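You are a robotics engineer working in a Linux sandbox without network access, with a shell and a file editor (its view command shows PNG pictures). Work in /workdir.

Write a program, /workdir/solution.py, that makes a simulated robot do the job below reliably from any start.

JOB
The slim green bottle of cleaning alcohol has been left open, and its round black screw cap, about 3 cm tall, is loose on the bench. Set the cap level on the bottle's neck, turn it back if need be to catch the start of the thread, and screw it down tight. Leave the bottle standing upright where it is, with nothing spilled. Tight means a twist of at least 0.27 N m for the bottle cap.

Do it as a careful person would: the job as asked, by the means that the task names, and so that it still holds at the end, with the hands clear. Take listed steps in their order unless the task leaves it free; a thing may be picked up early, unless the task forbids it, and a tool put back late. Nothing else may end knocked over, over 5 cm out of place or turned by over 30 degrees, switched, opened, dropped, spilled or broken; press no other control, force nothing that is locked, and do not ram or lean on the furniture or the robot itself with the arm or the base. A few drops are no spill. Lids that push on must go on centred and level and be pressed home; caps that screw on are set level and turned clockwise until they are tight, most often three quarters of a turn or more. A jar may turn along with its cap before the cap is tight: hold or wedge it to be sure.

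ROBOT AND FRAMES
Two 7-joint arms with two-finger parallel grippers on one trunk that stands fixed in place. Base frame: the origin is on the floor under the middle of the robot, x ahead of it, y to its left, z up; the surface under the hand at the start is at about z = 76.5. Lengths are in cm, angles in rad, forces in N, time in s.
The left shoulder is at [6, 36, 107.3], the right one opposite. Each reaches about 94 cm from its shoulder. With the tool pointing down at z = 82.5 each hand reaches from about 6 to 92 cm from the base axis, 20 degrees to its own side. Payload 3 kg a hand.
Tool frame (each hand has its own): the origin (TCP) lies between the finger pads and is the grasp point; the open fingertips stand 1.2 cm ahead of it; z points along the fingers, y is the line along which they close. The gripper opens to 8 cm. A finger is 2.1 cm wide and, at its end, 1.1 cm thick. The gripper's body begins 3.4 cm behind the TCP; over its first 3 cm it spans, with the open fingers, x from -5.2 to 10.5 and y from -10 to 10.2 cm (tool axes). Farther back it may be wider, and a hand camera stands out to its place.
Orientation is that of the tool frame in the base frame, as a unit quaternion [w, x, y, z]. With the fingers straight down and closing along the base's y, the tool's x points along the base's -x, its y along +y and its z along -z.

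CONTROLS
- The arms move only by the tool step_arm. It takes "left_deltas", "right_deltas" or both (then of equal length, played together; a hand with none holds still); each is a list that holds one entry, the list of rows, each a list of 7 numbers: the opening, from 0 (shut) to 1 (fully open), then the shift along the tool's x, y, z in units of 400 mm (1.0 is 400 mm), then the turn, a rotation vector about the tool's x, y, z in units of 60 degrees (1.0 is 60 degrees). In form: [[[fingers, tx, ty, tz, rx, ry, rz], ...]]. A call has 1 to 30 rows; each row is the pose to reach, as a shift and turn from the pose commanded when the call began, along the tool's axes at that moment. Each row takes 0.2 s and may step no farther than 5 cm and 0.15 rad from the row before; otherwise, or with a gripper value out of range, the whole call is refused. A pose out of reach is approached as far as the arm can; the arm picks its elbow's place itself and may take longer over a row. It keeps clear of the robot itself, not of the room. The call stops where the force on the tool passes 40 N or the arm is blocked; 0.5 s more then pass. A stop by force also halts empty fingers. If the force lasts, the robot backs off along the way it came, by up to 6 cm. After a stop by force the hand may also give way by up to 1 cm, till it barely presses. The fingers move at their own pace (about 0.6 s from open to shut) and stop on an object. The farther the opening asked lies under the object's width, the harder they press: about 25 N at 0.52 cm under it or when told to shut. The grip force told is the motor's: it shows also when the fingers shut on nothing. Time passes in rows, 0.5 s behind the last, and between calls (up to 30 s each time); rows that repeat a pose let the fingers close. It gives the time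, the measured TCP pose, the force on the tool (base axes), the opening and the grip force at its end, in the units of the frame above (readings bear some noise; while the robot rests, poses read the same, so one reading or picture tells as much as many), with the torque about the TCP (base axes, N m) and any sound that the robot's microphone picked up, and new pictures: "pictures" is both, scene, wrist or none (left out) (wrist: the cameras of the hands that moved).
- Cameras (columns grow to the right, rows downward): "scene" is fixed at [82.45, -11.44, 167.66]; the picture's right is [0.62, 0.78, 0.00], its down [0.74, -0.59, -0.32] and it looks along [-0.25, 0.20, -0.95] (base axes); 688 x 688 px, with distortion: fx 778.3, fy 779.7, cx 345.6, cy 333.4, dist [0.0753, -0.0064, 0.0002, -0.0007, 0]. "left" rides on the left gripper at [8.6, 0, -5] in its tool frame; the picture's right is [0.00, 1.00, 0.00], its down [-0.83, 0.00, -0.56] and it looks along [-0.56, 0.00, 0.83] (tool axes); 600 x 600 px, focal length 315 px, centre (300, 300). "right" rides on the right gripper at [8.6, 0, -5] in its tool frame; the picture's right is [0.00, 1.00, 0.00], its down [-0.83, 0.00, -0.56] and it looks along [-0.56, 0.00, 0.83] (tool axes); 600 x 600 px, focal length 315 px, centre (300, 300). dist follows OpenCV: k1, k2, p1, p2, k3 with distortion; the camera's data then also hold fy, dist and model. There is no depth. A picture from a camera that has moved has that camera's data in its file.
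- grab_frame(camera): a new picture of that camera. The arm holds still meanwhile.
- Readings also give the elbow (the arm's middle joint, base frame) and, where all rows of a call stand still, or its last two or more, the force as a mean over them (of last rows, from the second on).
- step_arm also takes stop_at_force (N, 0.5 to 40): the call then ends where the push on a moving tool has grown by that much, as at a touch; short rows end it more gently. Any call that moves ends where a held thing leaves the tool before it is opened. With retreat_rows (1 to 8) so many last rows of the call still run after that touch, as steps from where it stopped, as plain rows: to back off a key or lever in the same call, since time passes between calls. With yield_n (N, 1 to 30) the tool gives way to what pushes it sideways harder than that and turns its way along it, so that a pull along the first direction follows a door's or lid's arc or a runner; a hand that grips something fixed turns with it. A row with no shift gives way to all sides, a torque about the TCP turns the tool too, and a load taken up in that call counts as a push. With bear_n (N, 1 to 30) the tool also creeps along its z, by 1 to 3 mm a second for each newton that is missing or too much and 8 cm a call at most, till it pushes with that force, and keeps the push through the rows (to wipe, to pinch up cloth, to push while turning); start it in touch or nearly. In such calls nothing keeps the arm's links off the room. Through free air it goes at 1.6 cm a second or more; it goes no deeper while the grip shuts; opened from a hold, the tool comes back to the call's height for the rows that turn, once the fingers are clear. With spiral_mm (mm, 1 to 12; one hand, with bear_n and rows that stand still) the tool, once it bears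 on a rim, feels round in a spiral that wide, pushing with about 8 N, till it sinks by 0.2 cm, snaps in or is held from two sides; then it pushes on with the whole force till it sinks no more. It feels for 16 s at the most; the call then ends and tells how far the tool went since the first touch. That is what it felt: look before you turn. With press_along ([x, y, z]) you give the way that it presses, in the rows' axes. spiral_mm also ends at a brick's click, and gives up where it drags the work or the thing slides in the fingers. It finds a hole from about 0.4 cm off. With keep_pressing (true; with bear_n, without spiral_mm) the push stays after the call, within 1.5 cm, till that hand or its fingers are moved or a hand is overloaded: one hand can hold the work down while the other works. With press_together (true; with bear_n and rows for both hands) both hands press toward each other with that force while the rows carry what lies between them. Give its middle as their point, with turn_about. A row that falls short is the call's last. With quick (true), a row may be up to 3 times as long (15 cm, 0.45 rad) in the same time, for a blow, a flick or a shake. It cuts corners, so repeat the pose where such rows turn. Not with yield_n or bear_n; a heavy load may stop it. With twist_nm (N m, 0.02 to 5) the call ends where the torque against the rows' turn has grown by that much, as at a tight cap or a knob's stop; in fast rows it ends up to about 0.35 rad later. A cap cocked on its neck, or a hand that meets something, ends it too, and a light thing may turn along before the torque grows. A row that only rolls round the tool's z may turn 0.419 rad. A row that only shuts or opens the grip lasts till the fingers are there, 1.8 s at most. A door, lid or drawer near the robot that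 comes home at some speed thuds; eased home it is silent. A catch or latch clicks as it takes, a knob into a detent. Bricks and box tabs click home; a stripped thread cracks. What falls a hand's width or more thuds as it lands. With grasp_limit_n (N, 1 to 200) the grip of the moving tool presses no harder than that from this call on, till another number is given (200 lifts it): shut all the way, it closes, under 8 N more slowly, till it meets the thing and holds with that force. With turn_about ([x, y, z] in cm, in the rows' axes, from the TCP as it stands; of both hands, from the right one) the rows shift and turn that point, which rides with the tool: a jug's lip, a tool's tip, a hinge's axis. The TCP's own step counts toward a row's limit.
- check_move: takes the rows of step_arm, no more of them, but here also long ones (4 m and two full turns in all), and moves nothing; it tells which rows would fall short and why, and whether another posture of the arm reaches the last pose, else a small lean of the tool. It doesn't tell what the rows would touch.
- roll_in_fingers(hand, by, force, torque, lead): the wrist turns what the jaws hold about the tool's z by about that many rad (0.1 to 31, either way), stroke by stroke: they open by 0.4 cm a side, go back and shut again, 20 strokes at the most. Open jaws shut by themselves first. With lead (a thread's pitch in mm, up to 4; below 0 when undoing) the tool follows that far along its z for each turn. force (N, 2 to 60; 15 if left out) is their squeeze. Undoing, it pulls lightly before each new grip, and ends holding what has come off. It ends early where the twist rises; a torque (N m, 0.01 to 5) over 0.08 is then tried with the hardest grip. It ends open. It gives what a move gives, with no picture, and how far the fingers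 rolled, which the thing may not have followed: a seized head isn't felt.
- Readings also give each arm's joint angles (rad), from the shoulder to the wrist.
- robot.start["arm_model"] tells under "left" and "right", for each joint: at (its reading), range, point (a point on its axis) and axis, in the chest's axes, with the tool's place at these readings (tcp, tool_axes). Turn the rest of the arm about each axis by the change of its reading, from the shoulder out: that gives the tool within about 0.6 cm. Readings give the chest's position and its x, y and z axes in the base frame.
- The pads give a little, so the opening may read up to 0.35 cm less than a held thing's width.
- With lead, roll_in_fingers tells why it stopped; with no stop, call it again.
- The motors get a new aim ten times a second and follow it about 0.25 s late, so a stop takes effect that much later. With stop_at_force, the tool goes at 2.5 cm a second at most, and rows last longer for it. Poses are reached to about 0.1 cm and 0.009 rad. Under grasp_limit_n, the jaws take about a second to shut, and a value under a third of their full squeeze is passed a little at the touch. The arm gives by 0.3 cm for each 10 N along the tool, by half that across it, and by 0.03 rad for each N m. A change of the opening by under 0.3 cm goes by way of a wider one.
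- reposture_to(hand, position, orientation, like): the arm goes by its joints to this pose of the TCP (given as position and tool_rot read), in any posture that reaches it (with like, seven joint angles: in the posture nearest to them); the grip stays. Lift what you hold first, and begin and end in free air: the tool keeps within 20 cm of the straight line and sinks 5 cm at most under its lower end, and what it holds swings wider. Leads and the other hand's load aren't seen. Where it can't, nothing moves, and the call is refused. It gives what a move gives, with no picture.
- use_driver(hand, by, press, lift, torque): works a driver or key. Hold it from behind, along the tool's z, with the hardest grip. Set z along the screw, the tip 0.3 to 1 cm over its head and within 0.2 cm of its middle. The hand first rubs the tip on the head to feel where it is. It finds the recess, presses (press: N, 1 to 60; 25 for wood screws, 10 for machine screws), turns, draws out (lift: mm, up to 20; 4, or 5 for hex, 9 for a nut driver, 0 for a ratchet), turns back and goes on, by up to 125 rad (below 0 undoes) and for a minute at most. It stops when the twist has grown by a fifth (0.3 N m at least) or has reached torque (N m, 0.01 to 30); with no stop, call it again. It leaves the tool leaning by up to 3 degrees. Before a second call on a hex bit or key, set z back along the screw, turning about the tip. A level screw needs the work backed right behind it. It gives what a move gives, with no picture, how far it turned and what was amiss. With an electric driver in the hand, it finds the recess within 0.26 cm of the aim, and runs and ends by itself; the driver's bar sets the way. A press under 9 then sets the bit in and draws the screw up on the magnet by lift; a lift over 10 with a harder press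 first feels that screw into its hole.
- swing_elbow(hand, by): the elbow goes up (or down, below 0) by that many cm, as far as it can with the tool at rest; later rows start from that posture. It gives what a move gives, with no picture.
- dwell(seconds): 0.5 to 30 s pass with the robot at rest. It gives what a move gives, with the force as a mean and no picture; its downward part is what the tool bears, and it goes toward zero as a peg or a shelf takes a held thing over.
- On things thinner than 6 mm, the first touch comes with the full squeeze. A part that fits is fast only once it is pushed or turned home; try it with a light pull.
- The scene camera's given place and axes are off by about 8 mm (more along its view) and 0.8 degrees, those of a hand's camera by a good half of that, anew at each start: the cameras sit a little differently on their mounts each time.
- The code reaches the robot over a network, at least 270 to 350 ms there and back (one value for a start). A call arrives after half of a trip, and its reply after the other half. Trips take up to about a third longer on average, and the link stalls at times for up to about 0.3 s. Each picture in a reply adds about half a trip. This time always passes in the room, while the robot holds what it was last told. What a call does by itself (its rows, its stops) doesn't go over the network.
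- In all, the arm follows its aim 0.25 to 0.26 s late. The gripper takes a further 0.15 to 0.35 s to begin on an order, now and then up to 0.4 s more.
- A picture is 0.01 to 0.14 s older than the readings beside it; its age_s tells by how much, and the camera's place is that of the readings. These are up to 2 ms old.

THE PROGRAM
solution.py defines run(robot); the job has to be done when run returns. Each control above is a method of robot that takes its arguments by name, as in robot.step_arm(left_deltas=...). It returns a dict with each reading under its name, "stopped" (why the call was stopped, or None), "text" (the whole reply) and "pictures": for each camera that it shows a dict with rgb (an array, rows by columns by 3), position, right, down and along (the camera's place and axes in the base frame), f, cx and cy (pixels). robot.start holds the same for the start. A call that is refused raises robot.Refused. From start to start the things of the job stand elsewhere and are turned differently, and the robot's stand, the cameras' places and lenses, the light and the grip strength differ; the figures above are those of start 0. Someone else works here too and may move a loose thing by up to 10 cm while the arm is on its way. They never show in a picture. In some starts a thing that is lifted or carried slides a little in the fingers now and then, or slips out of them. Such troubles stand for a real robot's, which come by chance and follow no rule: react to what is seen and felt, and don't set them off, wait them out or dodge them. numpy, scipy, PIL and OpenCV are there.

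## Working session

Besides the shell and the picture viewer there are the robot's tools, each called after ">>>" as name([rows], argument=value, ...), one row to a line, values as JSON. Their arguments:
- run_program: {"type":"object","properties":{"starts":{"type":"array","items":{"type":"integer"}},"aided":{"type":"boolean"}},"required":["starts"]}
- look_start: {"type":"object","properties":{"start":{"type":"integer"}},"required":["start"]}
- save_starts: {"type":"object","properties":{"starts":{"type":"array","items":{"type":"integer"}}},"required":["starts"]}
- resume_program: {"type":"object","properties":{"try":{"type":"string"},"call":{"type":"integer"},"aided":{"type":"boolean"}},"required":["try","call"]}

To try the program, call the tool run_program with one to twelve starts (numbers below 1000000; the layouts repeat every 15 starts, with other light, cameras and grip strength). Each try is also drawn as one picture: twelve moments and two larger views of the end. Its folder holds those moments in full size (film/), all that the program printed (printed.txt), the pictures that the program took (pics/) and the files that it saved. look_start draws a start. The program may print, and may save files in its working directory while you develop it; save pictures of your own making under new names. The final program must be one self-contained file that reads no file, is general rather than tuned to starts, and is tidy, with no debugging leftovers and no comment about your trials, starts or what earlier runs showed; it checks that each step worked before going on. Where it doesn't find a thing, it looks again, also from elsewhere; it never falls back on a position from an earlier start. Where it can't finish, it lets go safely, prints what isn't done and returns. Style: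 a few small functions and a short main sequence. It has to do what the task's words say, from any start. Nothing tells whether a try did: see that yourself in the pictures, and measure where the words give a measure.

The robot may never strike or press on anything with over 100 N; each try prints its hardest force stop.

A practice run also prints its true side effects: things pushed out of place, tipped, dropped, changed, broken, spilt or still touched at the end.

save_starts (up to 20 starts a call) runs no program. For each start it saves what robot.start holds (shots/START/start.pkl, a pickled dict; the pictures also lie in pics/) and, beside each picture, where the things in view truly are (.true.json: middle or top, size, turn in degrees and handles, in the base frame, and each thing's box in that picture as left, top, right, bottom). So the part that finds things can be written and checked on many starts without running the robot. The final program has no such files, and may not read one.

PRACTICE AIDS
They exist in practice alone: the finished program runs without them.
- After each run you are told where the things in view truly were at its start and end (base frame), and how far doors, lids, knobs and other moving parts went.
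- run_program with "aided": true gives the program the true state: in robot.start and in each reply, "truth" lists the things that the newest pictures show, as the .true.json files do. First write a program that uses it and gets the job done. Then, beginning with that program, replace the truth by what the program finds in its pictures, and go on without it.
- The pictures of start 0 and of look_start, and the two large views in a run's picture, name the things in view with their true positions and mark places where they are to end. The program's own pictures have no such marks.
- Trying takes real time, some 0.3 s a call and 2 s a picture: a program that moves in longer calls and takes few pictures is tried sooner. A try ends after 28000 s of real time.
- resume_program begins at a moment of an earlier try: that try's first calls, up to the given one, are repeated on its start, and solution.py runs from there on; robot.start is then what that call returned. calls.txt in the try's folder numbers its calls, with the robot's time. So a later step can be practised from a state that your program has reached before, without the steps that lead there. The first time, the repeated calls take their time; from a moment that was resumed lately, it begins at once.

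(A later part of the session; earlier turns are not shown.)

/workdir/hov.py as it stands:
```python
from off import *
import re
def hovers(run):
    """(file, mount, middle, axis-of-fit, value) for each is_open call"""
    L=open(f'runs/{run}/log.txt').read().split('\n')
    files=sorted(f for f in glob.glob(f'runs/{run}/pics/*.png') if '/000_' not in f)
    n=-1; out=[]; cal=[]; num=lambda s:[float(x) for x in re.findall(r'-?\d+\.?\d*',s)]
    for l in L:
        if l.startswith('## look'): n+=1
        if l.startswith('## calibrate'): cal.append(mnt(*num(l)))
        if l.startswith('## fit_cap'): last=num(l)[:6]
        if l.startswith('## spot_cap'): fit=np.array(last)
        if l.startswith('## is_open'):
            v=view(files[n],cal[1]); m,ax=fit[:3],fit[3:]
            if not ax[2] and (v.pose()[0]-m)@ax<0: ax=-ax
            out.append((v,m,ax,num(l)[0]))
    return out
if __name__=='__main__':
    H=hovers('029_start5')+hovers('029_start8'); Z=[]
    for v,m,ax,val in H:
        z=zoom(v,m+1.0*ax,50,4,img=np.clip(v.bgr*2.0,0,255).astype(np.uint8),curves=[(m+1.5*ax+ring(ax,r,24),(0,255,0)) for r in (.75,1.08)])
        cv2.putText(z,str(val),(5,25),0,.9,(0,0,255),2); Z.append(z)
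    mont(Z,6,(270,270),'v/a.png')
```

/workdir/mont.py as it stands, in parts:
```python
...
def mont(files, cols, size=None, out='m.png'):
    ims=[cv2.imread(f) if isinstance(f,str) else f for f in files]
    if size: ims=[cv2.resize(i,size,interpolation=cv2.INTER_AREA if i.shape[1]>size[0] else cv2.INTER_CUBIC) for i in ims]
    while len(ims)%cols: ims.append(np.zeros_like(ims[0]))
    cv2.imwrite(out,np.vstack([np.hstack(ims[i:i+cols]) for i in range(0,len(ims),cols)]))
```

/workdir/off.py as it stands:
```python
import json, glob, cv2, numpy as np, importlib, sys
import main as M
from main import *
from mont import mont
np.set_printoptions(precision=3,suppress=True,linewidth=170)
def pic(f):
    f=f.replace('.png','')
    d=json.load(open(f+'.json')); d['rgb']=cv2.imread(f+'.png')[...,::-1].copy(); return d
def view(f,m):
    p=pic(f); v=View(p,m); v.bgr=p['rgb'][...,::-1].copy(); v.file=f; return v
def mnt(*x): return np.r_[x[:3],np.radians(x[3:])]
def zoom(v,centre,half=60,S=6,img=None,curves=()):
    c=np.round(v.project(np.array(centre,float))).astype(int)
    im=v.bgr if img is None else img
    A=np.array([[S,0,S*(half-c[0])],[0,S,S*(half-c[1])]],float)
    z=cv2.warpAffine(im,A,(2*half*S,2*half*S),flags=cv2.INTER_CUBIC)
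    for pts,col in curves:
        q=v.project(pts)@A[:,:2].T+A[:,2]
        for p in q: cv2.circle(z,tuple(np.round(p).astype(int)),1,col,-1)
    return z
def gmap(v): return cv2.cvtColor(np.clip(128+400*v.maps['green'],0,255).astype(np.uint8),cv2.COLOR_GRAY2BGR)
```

>>> run_program(starts=[5,4,0,1,2,3], aided=true)

```text
start 5: the program ran to its end; ended at 518 s after 245 calls; force stops 0; side effects: none; picture: runs/030_start5/film.png
truly, at the start (base frame, cm): alcohol bottle middle [76.2, -8.1, 84.0], turned 98.0 degrees; short stand iron plug middle [53.7, -28.0, 80.1], turned 90.0 degrees; spring stand iron plug middle [53.7, -34.0, 80.1], turned 90.0 degrees; iron strip switch middle [53.6, -22.5, 78.1], turned to -12.0 degrees (shut -12.0, open 12.0); bottle cap middle [62.0, 20.0, 76.5], turned -90.0 degrees; tweezer leaf middle [53.2, 25.9, 75.4], turned to -0.0 degrees (shut 0.0, open 4.0); tweezers middle [52.9, 27.2, 75.5], turned 76.0 degrees; spring stand iron cord middle [67.1, -24.8, 78.0]; worn green sponge middle [66.8, -16.2, 78.0]; desoldering pump middle [65.7, 12.5, 76.3], turned -173.0 degrees; short stand iron cord middle [68.1, -26.3, 77.1]; spare led board middle [72.0, -20.1, 79.3], turned -93.0 degrees; pump release button middle [69.6, 12.9, 77.5], slid to -0.0 (shut 0.0, open 0.3); empty bulb housing middle [60.0, 2.8, 76.9], turned 71.0 degrees; flux brush middle [69.1, -28.9, 77.0], turned -85.0 degrees; bridge rectifier middle [66.2, 26.0, 75.2], turned -98.0 degrees
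truly, at the end (base frame, cm): alcohol bottle middle [76.2, -8.1, 84.0], turned 98.0 degrees; spring stand iron plug middle [53.7, -34.0, 80.1], turned 90.0 degrees; short stand iron plug middle [53.7, -28.0, 80.1], turned 90.0 degrees; red probe lead middle [55.5, 36.2, 75.3]; red test probe middle [59.4, 34.6, 75.5], turned 97.0 degrees; driver chip middle [53.3, 38.0, 75.1], turned -50.0 degrees; iron strip switch middle [53.6, -22.5, 78.1], turned to -12.0 degrees (shut -12.0, open 12.0); faulty led board middle [63.7, 46.2, 77.8], turned -104.0 degrees; amber screwdriver middle [66.4, 39.3, 75.7], turned -151.0 degrees; thread seal tape spool middle [66.1, 32.0, 76.3], turned -90.0 degrees; tweezer leaf middle [53.2, 25.9, 75.4], turned to -0.0 degrees (shut 0.0, open 4.0); tweezers middle [52.9, 27.2, 75.5], turned 76.0 degrees; spring stand iron cord middle [67.1, -24.8, 78.0]; faulty led bulb middle [67.5, 45.2, 76.9], turned -104.0 degrees; black probe lead middle [59.7, 46.9, 75.4]; flux brush middle [69.1, -28.9, 77.0], turned -85.0 degrees
truly, parts that move: iron strip switch turns from -12 (shut) to 12 (open) degrees: -12 at the start, -12 to -12 on the way, -12 at the end; tweezer leaf turns from 0 (shut) to 4 (open) degrees: -0 at the start, -0 to -0 on the way, -0 at the end; pump release button slides from 0 (shut) to 3 (open) mm: -0 at the start, -0 to -0 on the way, -0 at the end; spring stand iron heat wheel turns from 0 (shut) to 270 (open) degrees: 162 at the start, 162 to 162 on the way, 162 at the end; short stand iron heat wheel turns from 0 (shut) to 270 (open) degrees: 162 at the start, 162 to 162 on the way, 162 at the end; pump plunger slides from 0 (shut) to 40 (open) mm: 38 at the start, 38 to 38 on the way, 38 at the end; multimeter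 dial turns from 0 (shut) to 345 (open) degrees: 345 at the start, 345 to 345 on the way, 345 at the end
Trouble: inj.
Trouble: the cap is no longer where it was.
Trouble: something is in the way of the fingers.
Trouble: something is in the way of the fingers.
Trouble: something is in the way of the fingers.
Trouble: something is in the way of the fingers.
Not done: the cap is not screwed on tight.
cap dark [62.  20.  76.3] up | TRUE [62.0, 20.0, 76.5] y-90.0 t0 | open 0.03 | DROP p-35 [69.  4. 97.] | cap new [66.5  6.2 76.4] up | TRUE [66.4, 6.5, 76.7] y123.0 t169 | open -0.02 | STOP t149.3 [66.  6. 79.] the force on the tool  | cap new [66.2  6.5 76.4] up | TRUE [66.1, 6.8, 76.7] y111.0 t168 | open -0.05 | STOP t233.1 [66.  7. 79.] the force on the tool  | open 0.25 | STOP t247.8 [66.  6. 78.] the force on the tool  | cap new [65.9  6.8 76.2] up | TRUE [65.9, 6.9, 76.5] y109.0 t180 | open 0.38 | open 0.34 | STOP t333.8 [66.  7. 78.] the force on the tool  | TRUE [65.9, 6.9, 76.5] y107.0 t180 | open 0.44 | open 0.30 | STOP t420.4 [66.  7. 78.] the force on the tool  | cap new [65.8  6.8 76.3] up | TRUE [65.8, 6.9, 76.5] y105.0 t180 | open 0.41 | open 0.04 | STOP t508.6 [66.  7. 78.] the force on the tool  maxF 2

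start 4: the program ran to its end; ended at 452 s after 213 calls; force stops 0; side effects: alcohol tipped; spilled 47 ml or g; alcohol was pushed out of place; alcohol/cap was dropped, not set down; something was spilt; picture: runs/030_start4/film.png
truly, at the start (base frame, cm): alcohol bottle middle [71.3, -12.7, 84.0], turned -72.0 degrees; short stand iron plug middle [48.7, -33.0, 80.1], turned 90.0 degrees; spring stand iron cord middle [62.1, -29.8, 78.0]; worn green sponge middle [61.8, -21.2, 78.0]; iron strip switch middle [48.6, -27.5, 78.1], turned to -12.0 degrees (shut -12.0, open 12.0); spare led board middle [67.0, -25.1, 79.3], turned -93.0 degrees; spring stand iron plug middle [48.7, -39.0, 80.1], turned 90.0 degrees; short stand iron cord middle [63.1, -31.3, 77.1]; bottle cap middle [57.0, 15.0, 76.5], turned -90.0 degrees; flux brush middle [64.1, -33.9, 77.0], turned -85.0 degrees; spare led bulb middle [70.9, -25.3, 78.4], turned -93.0 degrees; spare bulb diffuser middle [69.5, -33.0, 78.3], turned -90.0 degrees; teal sponge middle [64.7, -13.6, 78.3]; thread seal tape spool middle [61.1, 27.0, 76.3], turned -90.0 degrees; bridge rectifier middle [61.2, 21.0, 75.2], turned -98.0 degrees; tweezer leaf middle [48.2, 20.9, 75.4], turned to -0.0 degrees (shut 0.0, open 4.0)
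truly, at the end (base frame, cm): alcohol bottle middle [81.0, -9.3, 78.6], turned -70.0 degrees; short stand iron plug middle [48.7, -33.0, 80.1], turned 90.0 degrees; spring stand iron plug middle [48.7, -39.0, 80.1], turned 90.0 degrees; faulty led board middle [58.7, 41.2, 77.8], turned -104.0 degrees; spring stand iron cord middle [62.1, -29.7, 78.0]; faulty led bulb middle [62.5, 40.2, 76.9], turned -104.0 degrees; iron strip switch middle [48.6, -27.5, 78.1], turned to -12.0 degrees (shut -12.0, open 12.0); short stand iron cord middle [63.1, -31.2, 77.1]; flux brush middle [64.1, -33.9, 77.0], turned -85.0 degrees; amber screwdriver middle [61.4, 34.3, 75.7], turned -151.0 degrees; black probe lead middle [54.7, 41.9, 75.4]; spare bulb diffuser middle [69.5, -33.0, 78.3], turned -90.0 degrees; red test probe middle [54.4, 29.6, 75.5], turned 97.0 degrees; red probe plug middle [54.5, 42.4, 75.4], turned -98.0 degrees; spare led board middle [67.0, -25.1, 79.3], turned -93.0 degrees; thread seal tape spool middle [61.1, 27.0, 76.3], turned -90.0 degrees
truly, parts that move: iron strip switch turns from -12 (shut) to 12 (open) degrees: -12 at the start, -12 to -12 on the way, -12 at the end; tweezer leaf turns from 0 (shut) to 4 (open) degrees: -0 at the start, -0 to -0 on the way, -0 at the end; spring stand iron heat wheel turns from 0 (shut) to 270 (open) degrees: 162 at the start, 162 to 162 on the way, 162 at the end; short stand iron heat wheel turns from 0 (shut) to 270 (open) degrees: 162 at the start, 162 to 162 on the way, 162 at the end; multimeter dial turns from 0 (shut) to 345 (open) degrees: 345 at the start, 345 to 345 on the way, 345 at the end; pump release button slides from 0 (shut) to 3 (open) mm: -0 at the start, -0 to -0 on the way, -0 at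 the end; multimeter power button slides from 0 (shut) to 2 (open) mm: -0 at the start, -0 to -0 on the way, -0 at the end; pump plunger slides from 0 (shut) to 40 (open) mm: 38 at the start, 38 to 38 on the way, 38 at the end
Trouble: inj.
Trouble: inj.
Trouble: inj.
Trouble: the left hand fell short.
Trouble: the bottle is no longer where it was.
Trouble: the bottle is no longer where it was.
Not done: the cap is not screwed on tight.
cap dark [57.  15.  76.2] up | TRUE [57.0, 15.0, 76.5] y-90.0 t0 | open -0.02 | DROP p-35 [61.  5. 97.] | cap new [58.5 11.3 76.3] up | TRUE [58.5, 11.3, 76.5] y-97.0 t0 | open -0.00 | DROP p-35 [58. 11. 94.] | cap new [58.7 11.5 76.3] up | TRUE [58.7, 11.6, 76.5] y-97.0 t0 | open 0.02 | DROP p-35 [64. -2. 97.] | cap new [62.3 -3.3 76.1] [ 0.83 -0.56] | TRUE [62.2, -3.2, 76.2] y-126.0 t90 | open 0.11 | STOP t329.9 [62. -3. 77.] the force on the tool  | STOP t366.0 [83. -1. 90.] the force on the tool  | put  maxF 30

start 0: the program ran to its end; ended at 282 s after 151 calls; force stops 0; side effects: none; picture: runs/030_start0/film.png
truly, at the start (base frame, cm): alcohol bottle middle [81.4, -8.3, 84.0], turned 169.0 degrees; short stand iron plug middle [58.7, -28.0, 80.1], turned 90.0 degrees; iron strip switch middle [58.6, -22.5, 78.1], turned to -12.0 degrees (shut -12.0, open 12.0); worn green sponge middle [71.8, -16.2, 78.0]; spring stand iron cord middle [72.1, -24.8, 78.0]; spring stand iron plug middle [58.7, -34.0, 80.1], turned 90.0 degrees; spare led board middle [77.0, -20.1, 79.3], turned -93.0 degrees; short stand iron cord middle [73.1, -26.3, 77.1]; flux brush middle [74.1, -28.9, 77.0], turned -85.0 degrees; spare led bulb middle [80.9, -20.3, 78.4], turned -93.0 degrees; teal sponge middle [74.7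, -8.6, 78.3]; red test probe middle [64.4, 34.6, 75.5], turned 97.0 degrees; spare bulb diffuser middle [79.5, -28.0, 78.3], turned -90.0 degrees; red probe lead middle [60.5, 36.2, 75.3]; tweezer leaf middle [58.2, 25.9, 75.4], turned to -0.0 degrees (shut 0.0, open 4.0); tweezers middle [57.9, 27.2, 75.5], turned 76.0 degrees
truly, at the end (base frame, cm): alcohol bottle middle [81.4, -8.3, 84.0], turned 169.0 degrees; bottle cap middle [67.2, 19.5, 76.5], turned -90.0 degrees; spring stand iron plug middle [58.7, -34.0, 80.1], turned 90.0 degrees; short stand iron plug middle [58.7, -28.0, 80.1], turned 90.0 degrees; pump release button middle [74.6, 12.9, 77.5], slid to -0.0 (shut 0.0, open 0.3); desoldering pump middle [70.7, 12.5, 76.3], turned -173.0 degrees; bridge rectifier middle [71.2, 26.0, 75.2], turned -98.0 degrees; tweezer leaf middle [58.2, 25.9, 75.4], turned to -0.0 degrees (shut 0.0, open 4.0); tweezers middle [57.9, 27.2, 75.5], turned 76.0 degrees; thread seal tape spool middle [71.1, 32.0, 76.3], turned -90.0 degrees; pump plunger middle [76.3, 13.1, 76.6], slid to 3.8 (shut 0.0, open 4.0); red test probe middle [64.4, 34.6, 75.5], turned 97.0 degrees; small screw middle [77.3, 27.5, 75.1], turned -151.0 degrees; small screw middle [77.0, 28.4, 75.1], turned -55.0 degrees; red probe lead middle [60.5, 36.2, 75.3]; small screw middle [78.4, 29.0, 75.1], turned -171.0 degrees
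truly, parts that move: iron strip switch turns from -12 (shut) to 12 (open) degrees: -12 at the start, -12 to -12 on the way, -12 at the end; tweezer leaf turns from 0 (shut) to 4 (open) degrees: -0 at the start, -0 to -0 on the way, -0 at the end; spring stand iron heat wheel turns from 0 (shut) to 270 (open) degrees: 162 at the start, 162 to 162 on the way, 162 at the end; short stand iron heat wheel turns from 0 (shut) to 270 (open) degrees: 162 at the start, 162 to 162 on the way, 162 at the end; pump release button slides from 0 (shut) to 3 (open) mm: -0 at the start, -0 to -0 on the way, -0 at the end; pump plunger slides from 0 (shut) to 40 (open) mm: 38 at the start, 38 to 38 on the way, 38 at the end; multimeter dial turns from 0 (shut) to 345 (open) degrees: 345 at the start, 345 to 345 on the way, 345 at the end
Trouble: inj.
Trouble: the left hand fell short.
Trouble: the left hand fell short.
Trouble: the left hand fell short.
Trouble: the left hand fell short.
Trouble: the left hand fell short.
Not done: the cap is not screwed on tight.
cap dark [67.  20.  76.3] up | TRUE [67.0, 20.0, 76.5] y-90.0 t0 | open -0.06 | DROP p-35 [67. 20. 97.] | TRUE [67.2, 19.5, 76.5] y-90.0 t0 maxF 2

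start 1: the program ran to its end; ended at 576 s after 267 calls; force stops 0; side effects: iron was pushed out of place; solder pump was pushed out of place; iron stand was pushed out of place; picture: runs/030_start1/film.png
truly, at the start (base frame, cm): alcohol bottle middle [71.6, -1.8, 84.0], turned 178.0 degrees; bottle cap middle [57.0, 25.0, 76.5], turned -90.0 degrees; tweezer leaf middle [48.2, 30.9, 75.4], turned to -0.0 degrees (shut 0.0, open 4.0); tweezers middle [47.9, 32.2, 75.5], turned 76.0 degrees; red test probe middle [54.4, 39.6, 75.5], turned 97.0 degrees; thread seal tape spool middle [61.1, 37.0, 76.3], turned -90.0 degrees; red probe lead middle [50.5, 41.2, 75.3]; bridge rectifier middle [61.2, 31.0, 75.2], turned -98.0 degrees; amber screwdriver middle [61.4, 44.3, 75.7], turned -151.0 degrees; driver chip middle [48.3, 43.0, 75.1], turned -50.0 degrees; desoldering pump middle [60.7, 17.5, 76.3], turned -173.0 degrees; faulty led board middle [58.7, 51.2, 77.8], turned -104.0 degrees; pump release button middle [64.6, 17.9, 77.5], slid to -0.0 (shut 0.0, open 0.3); faulty led bulb middle [62.5, 50.2, 76.9], turned -104.0 degrees; pump plunger middle [66.3, 18.1, 76.6], slid to 3.8 (shut 0.0, open 4.0); black probe lead middle [54.7, 51.9, 75.4]
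truly, at the end (base frame, cm): alcohol bottle middle [71.6, -1.8, 84.0], turned 178.0 degrees; spring stand iron plug middle [48.7, -29.0, 80.1], turned 90.0 degrees; short stand iron plug middle [48.7, -23.0, 80.1], turned 90.0 degrees; thread seal tape spool middle [61.1, 37.0, 76.3], turned -90.0 degrees; short stand iron heat wheel middle [64.3, 19.5, 82.1], turned to 162.0 degrees (shut 0.0, open 270.0); red test probe middle [54.4, 39.6, 75.5], turned 97.0 degrees; amber screwdriver middle [61.4, 44.3, 75.7], turned -151.0 degrees; red probe lead middle [50.5, 41.2, 75.3]; bridge rectifier middle [61.2, 31.0, 75.2], turned -98.0 degrees; tweezer leaf middle [48.2, 30.9, 75.4], turned to -0.0 degrees (shut 0.0, open 4.0); tweezers middle [47.9, 32.2, 75.5], turned 76.0 degrees; empty bulb housing middle [56.0, 22.3, 77.0], turned -19.0 degrees; faulty led board middle [58.7, 51.2, 77.8], turned -104.0 degrees; bottle cap middle [63.8, 25.8, 76.3], turned 48.0 degrees; driver chip middle [48.3, 43.0, 75.1], turned -50.0 degrees; short stand soldering iron middle [68.0, 15.4, 81.9], turned 138.0 degrees
truly, parts that move: tweezer leaf turns from 0 (shut) to 4 (open) degrees: -0 at the start, -0 to -0 on the way, -0 at the end; pump release button slides from 0 (shut) to 3 (open) mm: -0 at the start, -0 to -0 on the way, -0 at the end; pump plunger slides from 0 (shut) to 40 (open) mm: 38 at the start, -0 to 38 on the way, -0 at the end; spring stand iron heat wheel turns from 0 (shut) to 270 (open) degrees: 162 at the start, 162 to 162 on the way, 162 at the end; short stand iron heat wheel turns from 0 (shut) to 270 (open) degrees: 162 at the start, 162 to 162 on the way, 162 at the end; iron strip switch turns from -12 (shut) to 12 (open) degrees: -12 at the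 start, -12 to -12 on the way, -12 at the end; multimeter dial turns from 0 (shut) to 345 (open) degrees: 345 at the start, 345 to 345 on the way, 345 at the end; multimeter power button slides from 0 (shut) to 2 (open) mm: -0 at the start, -0 to -0 on the way, -0 at the end
Trouble: inj.
Trouble: something is in the way of the fingers.
Trouble: something is in the way of the fingers.
Trouble: the left hand fell short.
Trouble: the left hand fell short.
Trouble: the cap is no longer where it was.
Not done: the cap is not screwed on tight.
cap dark [57.1 25.  76.4] up | TRUE [57.0, 25.0, 76.5] y-90.0 t0 | open 0.05 | DROP p-35 [63. 10. 97.] | cap new [65.7 10.8 76.3] up | TRUE [65.7, 10.8, 76.5] y161.0 t180 | open -0.29 | STOP t156.7 [66. 11. 79.] the force on the tool  | open 0.07 | STOP t190.8 [57. 25. 78.] the force on the tool  | put  | cap new [63.8 25.8 76.2] [ 0.73 -0.68] | TRUE [63.8, 25.8, 76.3] y48.0 t90 | open 0.06 | STOP t228.2 [64. 26. 81.] the force on the tool  | open -0.03 | STOP t241.6 [64. 26. 81.] the force on the tool  | open 0.08 | STOP t249.4 [64. 26. 82.] the force on the tool  | open 0.03 | STOP t326.2 [64. 26. 81.] the force on the tool  | open -0.05 | STOP t339.5 [64. 26. 81.] the force on the tool  | open 0.09 | STOP t347.2 [64. 26. 82.] the force on the tool  | cap new [63.9 25.8 76.1] [ 0.74 -0.67] | cap new [71.8 18.8 76.2] [0.23 0.97] maxF 5

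start 2: the program ran to its end; ended at 529 s after 244 calls; force stops 0; side effects: none; picture: runs/030_start2/film.png
truly, at the start (base frame, cm): alcohol bottle middle [71.5, -6.6, 84.0], turned 35.0 degrees; spare led board middle [67.0, -20.1, 79.3], turned -93.0 degrees; spring stand iron cord middle [62.1, -24.8, 78.0]; bottle cap middle [57.0, 20.0, 76.5], turned -90.0 degrees; short stand iron plug middle [48.7, -28.0, 80.1], turned 90.0 degrees; worn green sponge middle [61.8, -16.2, 78.0]; spare bulb diffuser middle [69.5, -28.0, 78.3], turned -90.0 degrees; short stand iron cord middle [63.1, -26.3, 77.1]; spare led bulb middle [70.9, -20.3, 78.4], turned -93.0 degrees; flux brush middle [64.1, -28.9, 77.0], turned -85.0 degrees; thread seal tape spool middle [61.1, 32.0, 76.3], turned -90.0 degrees; bridge rectifier middle [61.2, 26.0, 75.2], turned -98.0 degrees; spring stand iron plug middle [48.7, -34.0, 80.1], turned 90.0 degrees; tweezer leaf middle [48.2, 25.9, 75.4], turned to -0.0 degrees (shut 0.0, open 4.0); tweezers middle [47.9, 27.2, 75.5], turned 76.0 degrees; red test probe middle [54.4, 34.6, 75.5], turned 97.0 degrees
truly, at the end (base frame, cm): alcohol bottle middle [71.5, -6.6, 84.0], turned 35.0 degrees; spring stand iron plug middle [48.7, -34.0, 80.1], turned 90.0 degrees; short stand iron plug middle [48.7, -28.0, 80.1], turned 90.0 degrees; faulty led board middle [58.7, 46.2, 77.8], turned -104.0 degrees; thread seal tape spool middle [61.1, 32.0, 76.3], turned -90.0 degrees; amber screwdriver middle [61.4, 39.3, 75.7], turned -151.0 degrees; red test probe middle [54.4, 34.6, 75.5], turned 97.0 degrees; spring stand iron cord middle [62.1, -24.8, 78.0]; flux brush middle [64.1, -28.9, 77.0], turned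 -85.0 degrees; red probe lead middle [50.5, 36.2, 75.3]; faulty led bulb middle [62.5, 45.2, 76.9], turned -104.0 degrees; short stand iron cord middle [63.1, -26.3, 77.1]; spare bulb diffuser middle [69.5, -28.0, 78.3], turned -90.0 degrees; iron strip switch middle [48.6, -22.5, 78.1], turned to -12.0 degrees (shut -12.0, open 12.0); driver chip middle [48.3, 38.0, 75.1], turned -50.0 degrees; black probe lead middle [54.7, 46.9, 75.4]
truly, parts that move: tweezer leaf turns from 0 (shut) to 4 (open) degrees: -0 at the start, -0 to -0 on the way, -0 at the end; spring stand iron heat wheel turns from 0 (shut) to 270 (open) degrees: 162 at the start, 162 to 162 on the way, 162 at the end; short stand iron heat wheel turns from 0 (shut) to 270 (open) degrees: 162 at the start, 162 to 162 on the way, 162 at the end; iron strip switch turns from -12 (shut) to 12 (open) degrees: -12 at the start, -12 to -12 on the way, -12 at the end; pump release button slides from 0 (shut) to 3 (open) mm: -0 at the start, -0 to -0 on the way, -0 at the end; multimeter dial turns from 0 (shut) to 345 (open) degrees: 345 at the start, 345 to 345 on the way, 345 at the end; pump plunger slides from 0 (shut) to 40 (open) mm: 38 at the start, 38 to 38 on the way, 38 at the end; multimeter power button slides from 0 (shut) to 2 (open) mm: -0 at the start, -0 to -0 on the way, -0 at the end
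Trouble: inj.
Trouble: something is in the way of the fingers.
Trouble: something is in the way of the fingers.
Trouble: something is in the way of the fingers.
Trouble: something is in the way of the fingers.
Trouble: something is in the way of the fingers.
Not done: the cap is not screwed on tight.
cap dark [57.  20.  76.2] up | TRUE [57.0, 20.0, 76.5] y-90.0 t0 | open 0.06 | DROP p-35 [66. -2. 97.] | cap new [62.3  1.6 76.4] up | TRUE [62.2, 1.6, 76.6] y-160.0 t173 | open 0.42 | open 0.29 | STOP t168.3 [62.  2. 81.] the force on the tool  | open 0.29 | open 0.25 | STOP t254.0 [62.  2. 81.] the force on the tool  | open 0.22 | open 0.33 | STOP t342.9 [62.  2. 80.] the force on the tool  | open 0.14 | STOP t418.0 [62.  2. 79.] the force on the tool  | open 0.29 | STOP t431.9 [62.  2. 81.] the force on the tool  | open 0.52 | open 0.37 | STOP t521.5 [62.  2. 80.] the force on the tool  maxF 2

start 3: the program ran to its end; ended at 656 s after 306 calls; force stops 0; side effects: alcohol/cap was dropped, not set down; picture: runs/030_start3/film.png
truly, at the start (base frame, cm): alcohol bottle middle [76.8, -1.8, 84.0], turned -109.0 degrees; short stand iron plug middle [53.7, -23.0, 80.1], turned 90.0 degrees; iron strip switch middle [53.6, -17.5, 78.1], turned to -12.0 degrees (shut -12.0, open 12.0); spring stand iron plug middle [53.7, -29.0, 80.1], turned 90.0 degrees; worn green sponge middle [66.8, -11.2, 78.0]; spring stand iron cord middle [67.1, -19.8, 78.0]; spare led board middle [72.0, -15.1, 79.3], turned -93.0 degrees; short stand iron cord middle [68.1, -21.3, 77.1]; teal sponge middle [69.7, -3.6, 78.3]; flux brush middle [69.1, -23.9, 77.0], turned -85.0 degrees; spare led bulb middle [75.9, -15.3, 78.4], turned -93.0 degrees; spare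 bulb diffuser middle [74.5, -23.0, 78.3], turned -90.0 degrees; empty bulb housing middle [60.0, 7.8, 76.9], turned 71.0 degrees; broken plug shell middle [78.5, -9.3, 77.0], turned -40.0 degrees; tweezers middle [52.9, 32.2, 75.5], turned 76.0 degrees; tweezer leaf middle [53.1, 30.9, 75.4], turned to -0.0 degrees (shut 0.0, open 4.0)
truly, at the end (base frame, cm): alcohol bottle middle [76.8, -1.8, 84.0], turned -109.0 degrees; spring stand iron plug middle [53.7, -29.0, 80.1], turned 90.0 degrees; short stand iron plug middle [53.7, -23.0, 80.1], turned 90.0 degrees; red test probe middle [59.4, 39.7, 75.5], turned 97.0 degrees; red probe lead middle [55.5, 41.2, 75.3]; tweezer leaf middle [53.1, 30.9, 75.4], turned to -0.0 degrees (shut 0.0, open 4.0); tweezers middle [52.9, 32.2, 75.5], turned 76.0 degrees; thread seal tape spool middle [66.1, 37.2, 76.3], turned -92.0 degrees; driver chip middle [53.3, 43.0, 75.1], turned -50.0 degrees; amber screwdriver middle [66.4, 44.3, 75.7], turned -151.0 degrees; bridge rectifier middle [66.2, 31.0, 75.2], turned -98.0 degrees; faulty led board middle [63.7, 51.2, 77.8], turned -104.0 degrees; iron strip switch middle [53.6, -17.5, 78.1], turned to -12.0 degrees (shut -12.0, open 12.0); faulty led bulb middle [67.5, 50.2, 76.9], turned -104.0 degrees; black probe lead middle [59.6, 51.9, 75.4]; flux brush middle [69.1, -23.9, 77.0], turned -85.0 degrees
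truly, parts that move: iron strip switch turns from -12 (shut) to 12 (open) degrees: -12 at the start, -12 to -12 on the way, -12 at the end; tweezer leaf turns from 0 (shut) to 4 (open) degrees: -0 at the start, -0 to -0 on the way, -0 at the end; spring stand iron heat wheel turns from 0 (shut) to 270 (open) degrees: 162 at the start, 162 to 162 on the way, 162 at the end; pump release button slides from 0 (shut) to 3 (open) mm: -0 at the start, -0 to -0 on the way, -0 at the end; pump plunger slides from 0 (shut) to 40 (open) mm: 38 at the start, 38 to 38 on the way, 38 at the end; short stand iron heat wheel turns from 0 (shut) to 270 (open) degrees: 162 at the start, 162 to 162 on the way, 162 at the end; multimeter dial turns from 0 (shut) to 345 (open) degrees: 345 at the start, 345 to 345 on the way, 345 at the end; multimeter power button slides from 0 (shut) to 2 (open) mm: -0 at the start, -0 to -0 on the way, -0 at the end
Trouble: inj.
Trouble: inj.
Trouble: something is in the way of the fingers.
Trouble: something is in the way of the fingers.
Trouble: something is in the way of the fingers.
Trouble: something is in the way of the fingers.
Not done: the cap is not screwed on tight.
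cap dark [62.  25.  76.2] up | TRUE [62.0, 25.0, 76.5] y-90.0 t0 | open -0.05 | DROP p-35 [67. 12. 97.] | cap new [62.3 33.4 76.2] up | TRUE [62.3, 33.3, 76.5] y13.0 t180 | open 0.24 | open 0.47 | STOP t167.2 [62. 33. 77.] the force on the tool  | STOP t182.1 [62. 26. 99.] the held thing left th | STOP t186.8 [62. 25. 77.] the force on the tool  | put  | cap new [64.3 29.  76.1] up | TRUE [64.2, 29.2, 76.5] y-149.0 t180 | open 0.19 | open 0.80 | put  | cap new [61.3 24.9 76.1] [1.   0.06] | TRUE [61.4, 24.9, 76.3] y94.0 t90 | open -0.04 | DROP p-90 [70.  5. 97.] | cap new [73.1  5.5 76.6] [ 0.46 -0.89] | TRUE [73.0, 5.7, 77.0] y-21.0 t137 | open -0.13 | STOP t383.8 [73.  6. 80.] the force on the tool  | open -0.12 | STOP t392.3 [73.  5. 81.] the force on the tool  | open -0.12 | STOP t471.2 [73.  6. 80.] the force on the tool  | open -0.08 | STOP t479.5 [73.  5. 81.] the force on the tool  | open -0.14 | STOP t556.1 [73.  6. 80.] the force on the tool  | open -0.13 | STOP t564.5 [73.  5. 81.] the force on the tool  | open -0.12 | STOP t639.9 [73.  6. 80.] the force on the tool  | open -0.12 | STOP t648.4 [73.  5. 81.] the force on the tool  maxF 2
```

```bash
cd /workdir; echo S4; awk '$1>325 && $1<372 || /^##/ && f {print} {f=($1>325 && $1<372)}' runs/030_start4/log.txt | cut -c1-150; echo S0; grep -n "reach" runs/030_start0/log.txt | head -2 | cut -c1-500; awk '$1>125 && $1<150' runs/030_start0/log.txt | cut -c1-130; echo S1;  awk '$1>150 && $1<200' runs/030_start1/log.txt | cut -c1-130
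python - <<'E'
from hov import *
Z=[]
for r,ks in (('5',[1,4]),('4',[3]),('1',[1,2,3]),('2',[1]),('3',[6])):
    H=hovers('030_start'+r)
    for k in ks:
        v,m,ax,val=H[k]; z=zoom(v,m,200,1); cv2.putText(z,f'{r}:{k} {val}',(5,25),0,.9,(0,0,255),2); Z.append(z)
mont(Z,4,(400,400),'v/a.png')
E
```

```text
S4
326.0 l [62.35 -3.47 82.12] [-34.  -0.  -0.] w4.4 g0.0 F[0.  0.5 0.9] T[-0.03  0.01 -0.03] J[-0.   1.   0.8  1.6 -0.8  0.9  0.4] oF[0.2, 0.1, 0.1]  
## look left
329.9 l [61.65 -2.81 77.02] [-34.  -0.  -0.] w4.4 g0.0 F[1.2 0.2 1.2] T[ 0.01 -0.03 -0.04] J[ 0.   1.   0.7  1.6 -0.8  0.8  0.5] oF[0.5, 0.0, 0.1] sto
331.4 l [61.48 -2.82 77.  ] [-34.  -0.  -0.] w4.4 g0.0 F[ 0.13 -0.21  0.12] T[ 0.03 -0.03  0.  ] J[ 0.   1.   0.7  1.6 -0.8  0.8  0.5] oF[0.3, -0.4, 0
333.0 l [61.49 -2.78 77.  ] [-34.  -0.  -0.] w2.41 g30.1 F[0.01 0.23 0.37] T[-0.03  0.    0.01] J[ 0.   1.   0.7  1.6 -0.8  0.8  0.5] oF[0.5, 0.3, -0.
335.4 l [61.43 -2.95 97.02] [-34.  -0.  -0.] w2.41 g30.1 F[ 0.7 -0.3  0.2] T[ 0.   -0.02  0.02] J[-0.1  0.7  0.9  1.6 -0.6  1.1  0.4] oF[-0.7, -0.3, 0
338.1 r [ 63.51 -21.92 101.11] [56. 10. -0.] w8.01 g0.0 F[0.6 0.7 0.2] T[-0.03  0.   -0.01] J[-2.2 -0.2  2.4  2.1  0.3  0.8 -1. ] oF[-0.4, -0.1, -0.8]
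340.3 r [ 61.83 -24.31  98.93] [50. 45. -0.] w8.01 g0.1 F[ 0.  -0.3 -0.9] T[0.01 0.03 0.02] J[-2.3 -0.1  2.4  2.3  1.4  0.5 -1.9] oF[-0.8, 0.3, 0.1]  
345.1 r [ 61.56 -24.35  88.89] [50. 45.  0.] w8.01 g0.1 F[-0.4 -0.4  0.2] T[0.03 0.01 0.04] J[-2.3 -0.4  2.4  2.3  1.8  0.7 -2.2] oF[1.6, 0.3, -0.4]  
## TRUE [62.1, -3.4, 96.3] y-121.0 t89
351.2 l [66.48 -9.15 96.93] [-182.  -30.    0.] w2.41 g30.3 F[-0.3  1.   0.4] T[-0.03 -0.02 -0.06] J[-0.1  0.9  1.   1.6 -1.3  1.  -1.8] oF[0.4, 0.2, 
353.0 l [ 67.26 -10.51  96.92] [-209.  -35.    0.] w2.41 g30.0 F[0.6 0.  0.2] T[ 0.02  0.05 -0.03] J[-0.2  0.9  1.1  1.6 -1.4  0.7 -2.2] oF[-0.2, 0.4,
## look left
356.1 l [ 70.69 -12.23  96.96] [-209.  -80.    0.] w2.41 g29.7 F[ 0.5 -0.4 -0.5] T[-0.02 -0.02 -0.03] J[ 0.3  0.7  0.4  1.6 -2.9  0.6 -0.5] oF[0.4, 0.
357.2 l [ 70.66 -12.26  96.97] [-209.  -80.    0.] w2.41 g30.0 F[0.1  0.04 0.05] T[0.01 0.   0.  ] J[ 0.3  0.7  0.4  1.6 -2.9  0.6 -0.5] oF[-0.3, -0.7
358.3 l [ 70.69 -12.23  98.92] [-209.  -80.    0.] w2.41 g30.2 F[ 1.1  0.  -1.2] T[-0.08  0.   -0.01] J[ 0.3  0.7  0.4  1.6 -2.8  0.5 -0.5] oF[-0.3, 0
361.1 l [67.62 -9.24 99.04] [-152.  -54.   -0.] w2.41 g30.7 F[-0.7 -0.1 -1.3] T[0.   0.02 0.  ] J[ 0.5  0.7  0.4  1.4 -1.4  1.2 -1.2] oF[-0.1, 0.3, 0.
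362.1 l [67.76 -9.17 99.22] [-151.  -54.    1.] w2.41 g30.0 F[-0.2 -0.3 -0.2] T[0.   0.02 0.02] J[ 0.5  0.7  0.4  1.4 -1.4  1.2 -1.2] oF[0.1, -0.4, 0.
364.4 l [81.81 -1.92 89.89] [-150.  -50.    5.] w2.41 g29.9 F[ 8.1  3.8 28.6] T[-2.42  1.51  0.46] J[ 0.4  1.1  0.4  1.  -1.4  1.  -1.3] oF[-0.4, -1.1
366.0 l [82.62 -1.37 89.54] [-150.  -49.    5.] w2.41 g29.9 F[ 0.4 -0.7  3.8] T[-0.3   0.19  0.  ] J[ 0.4  1.1  0.3  1.  -1.4  1.  -1.3] oF[-0.1, 0.6,
367.8 l [82.61 -1.39 89.51] [-150.  -49.    5.] w4.43 g0.1 F[ 0.05 -0.48  0.48] T[-0.05  0.02  0.03] J[ 0.4  1.1  0.4  1.  -1.4  1.  -1.3] oF[0.1, -0.
## put_down 
369.4 r [ 61.79 -24.29  99.81] [50. 45.  0.] w8.01 g0.1 F[-0.6  0.8 -0.6] T[0.04 0.03 0.  ] J[-2.1 -0.1  2.2  2.3  1.4  0.5 -1.9] oF[-0.6, 0.0, 0.9]  
S0
53:80.1 l [ 66.29  20.9  100.32] [-179.  -33.    0.] w4.44 g0.1 F[-1.1 -0.5 -1.5] T[0.04 0.   0.03] J[ 0.8  0.5 -0.7  1.6 -2.9 -0.6  0.1] oF[1.2, -0.5, -0.3]  left hand out of reach, approached as far as the arm can: row 2 (row 2: joint 5, 6 at its end (1 is at the shoulder); short by 1.3 cm and 0.122 rad)
74:116.4 l [ 66.32  20.97 100.31] [-178.  -33.   -0.] w8.0 g0.0 F[ 0.   0.5 -0.1] T[-0.02 -0.03  0.03] J[ 0.8  0.5 -0.7  1.6 -2.9 -0.6  0.1] oF[-0.2, -0.4, -0.9]  left hand out of reach, approached as far as the arm can: row 1 (row 1: joint 5, 6 at its end (1 is at the shoulder); short by 0.4 cm and 0.122 rad)
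127.7 r [ 68.3  -11.52  98.9 ] [22. 18. -0.] w7.99 g0.1 F[ 0.7 -0.4 -0.9] T[-0.01  0.   -0.01] J[-0.6  0.6  1.1  1.9 -0.8  0.7  0.
131.0 r [ 68.37 -11.46 108.04] [81.  0.  0.] w7.99 g0.1 F[0.3 0.6 1. ] T[-0.03 -0.02  0.  ] J[-0.5  0.8  1.3  1.5 -0.7  1.4 -0.6] 
133.8 r [ 68.29 -11.43  99.09] [ 37. -15.  -0.] w7.99 g0.0 F[0.1 0.2 0.3] T[ 0.01 -0.01 -0.02] J[-0.2  0.9  1.   1.3 -0.7  1.6  0.
135.8 r [ 68.12 -11.51 108.02] [ 21. -15.   0.] w7.99 g0.2 F[0.4 0.4 0.2] T[ 0.02  0.04 -0.03] J[-0.2  0.8  1.   1.1 -0.6  1.8  0.
142.9 r [ 74.04 -17.67 101.09] [56. 10. -0.] w7.99 g0.1 F[ 0.  -0.6  0.6] T[ 0.02 -0.02  0.  ] J[-0.6  0.8  1.2  1.6 -0.7  1.1 -0.
144.9 r [ 72.04 -19.83  98.89] [51. 45. -0.] w7.99 g0.0 F[-0.2  0.1 -0.8] T[-0.02  0.04  0.01] J[-1.   1.   1.2  2.  -0.9  0.3 -0.
149.7 r [ 72.01 -20.05  88.88] [51. 45. -0.] w7.99 g0.1 F[0.2 0.1 0.1] T[0.02 0.05 0.03] J[-0.8  1.   1.   2.  -1.   0.1 -0.3] oF[
S1
151.4 l [65.72 10.68 99.12] [-203.  -35.    0.] w4.4 g0.0 F[ 0.  -0.3  0.4] T[-0.02 -0.02 -0.03] J[-0.9  0.8  1.3  2.1 -1.5  0.6 -
153.5 l [65.52 10.95 82.35] [-203.  -35.    0.] w4.4 g0.1 F[ 0.  -1.  -0.2] T[ 0.05 -0.02  0.02] J[-0.6  1.   1.   2.  -2.   0.5 -
156.7 l [65.75 10.64 78.78] [-203.  -35.    0.] w4.4 g0.1 F[-0.6 -0.4  1.7] T[-0.03  0.1   0.  ] J[-0.6  1.1  0.9  1.9 -2.1  0.5 -
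159.1 l [65.7  10.78 99.06] [-203.  -35.    0.] w4.4 g0.0 F[-0.2  0.4 -0.2] T[ 0.   -0.01  0.  ] J[-0.8  0.7  1.3  2.1 -1.5  0.5 -
164.3 l [65.78 10.63 98.95] [-59.   3.  -0.] w4.4 g0.1 F[ 0.8 -0.5 -0.6] T[ 0.04 -0.01 -0.01] J[-0.5  0.6  1.1  1.8 -0.6  1.1 -0.3
166.6 l [65.75 10.66 98.88] [-13.  15.  -0.] w4.4 g0.0 F[ 0.   0.2 -0.5] T[-0.05  0.04  0.01] J[-0.5  0.5  0.9  2.  -0.6  0.7  0.6
168.7 l [66.03 10.75 82.24] [-13.  15.  -0.] w4.4 g0.0 F[-0.4 -0.7  0.5] T[0.   0.01 0.01] J[-0.2  0.7  0.6  1.9 -1.   0.5  0.8] o
172.3 l [65.46 10.67 76.93] [-13.  15.  -0.] w4.41 g0.0 F[0.9 0.  2.6] T[-0.14 -0.17  0.09] J[-0.1  0.8  0.5  1.9 -1.1  0.4  0.9] 
173.8 l [65.69 10.78 76.94] [-13.  15.  -0.] w4.39 g0.0 F[-3.57  0.68  2.81] T[-0.07  0.05 -0.07] J[-0.1  0.8  0.5  1.9 -1.1  0.4 
175.8 l [65.7  10.79 76.94] [-13.  15.  -1.] w2.38 g43.5 F[-1.89 -1.61  2.39] T[-0.05 -0.07  0.  ] J[-0.1  0.8  0.5  1.9 -1.1  0.4
176.8 l [65.7  10.79 76.94] [-13.  15.  -1.] w2.38 g43.2 F[-1.22 -1.94  2.68] T[-0.05  0.01 -0.04] J[-0.1  0.8  0.5  1.9 -1.1  0.4
179.2 l [65.92 10.9  98.81] [-13.  15.  -0.] w2.38 g43.3 F[ 0.5 -0.4 -2.1] T[ 0.02  0.03 -0.02] J[-0.4  0.4  0.9  2.  -0.6  0.7  0
184.5 l [58.64 22.97 98.98] [-165.   15.   -0.] w2.38 g43.4 F[ 0.1 -0.1 -4. ] T[-0.03 -0.03  0.  ] J[-1.   1.   1.5  1.9 -0.8  1.5
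186.2 l [57.29 25.14 99.05] [-193.   15.   -0.] w2.38 g42.6 F[-0.1  0.3 -3.4] T[ 0.01 -0.02 -0.04] J[-1.   1.   1.6  2.  -0.9  1.6
188.4 l [57.12 25.21 80.12] [-193.   15.    0.] w2.42 g42.9 F[-0.4  1.2  3. ] T[-0.1   0.11  0.02] J[-0.9  1.2  1.2  2.  -1.1  1.3
190.8 l [57.16 25.05 77.69] [-193.   15.    0.] w2.41 g42.6 F[-0.9  0.5  1.2] T[-0.04  0.    0.  ] J[-0.9  1.2  1.2  2.  -1.2  1.3
192.0 l [57.14 25.08 77.72] [-193.   15.    0.] w4.37 g0.1 F[-0.62  0.77  1.32] T[-0.04 -0.01  0.  ] J[-0.9  1.2  1.2  2.  -1.2  1
194.4 l [57.02 25.08 99.97] [-193.   15.    0.] w4.42 g0.1 F[0.3 0.1 0.1] T[ 0.02  0.02 -0.01] J[-1.1  1.   1.6  2.  -0.9  1.6 -2.
198.3 l [ 55.96  36.01 105.23] [-90.   0.   0.] w4.42 g0.1 F[-0.3  0.   0.2] T[ 0.01 -0.03 -0.06] J[-1.7  0.7  1.8  2.2 -0.7  1.2 
```

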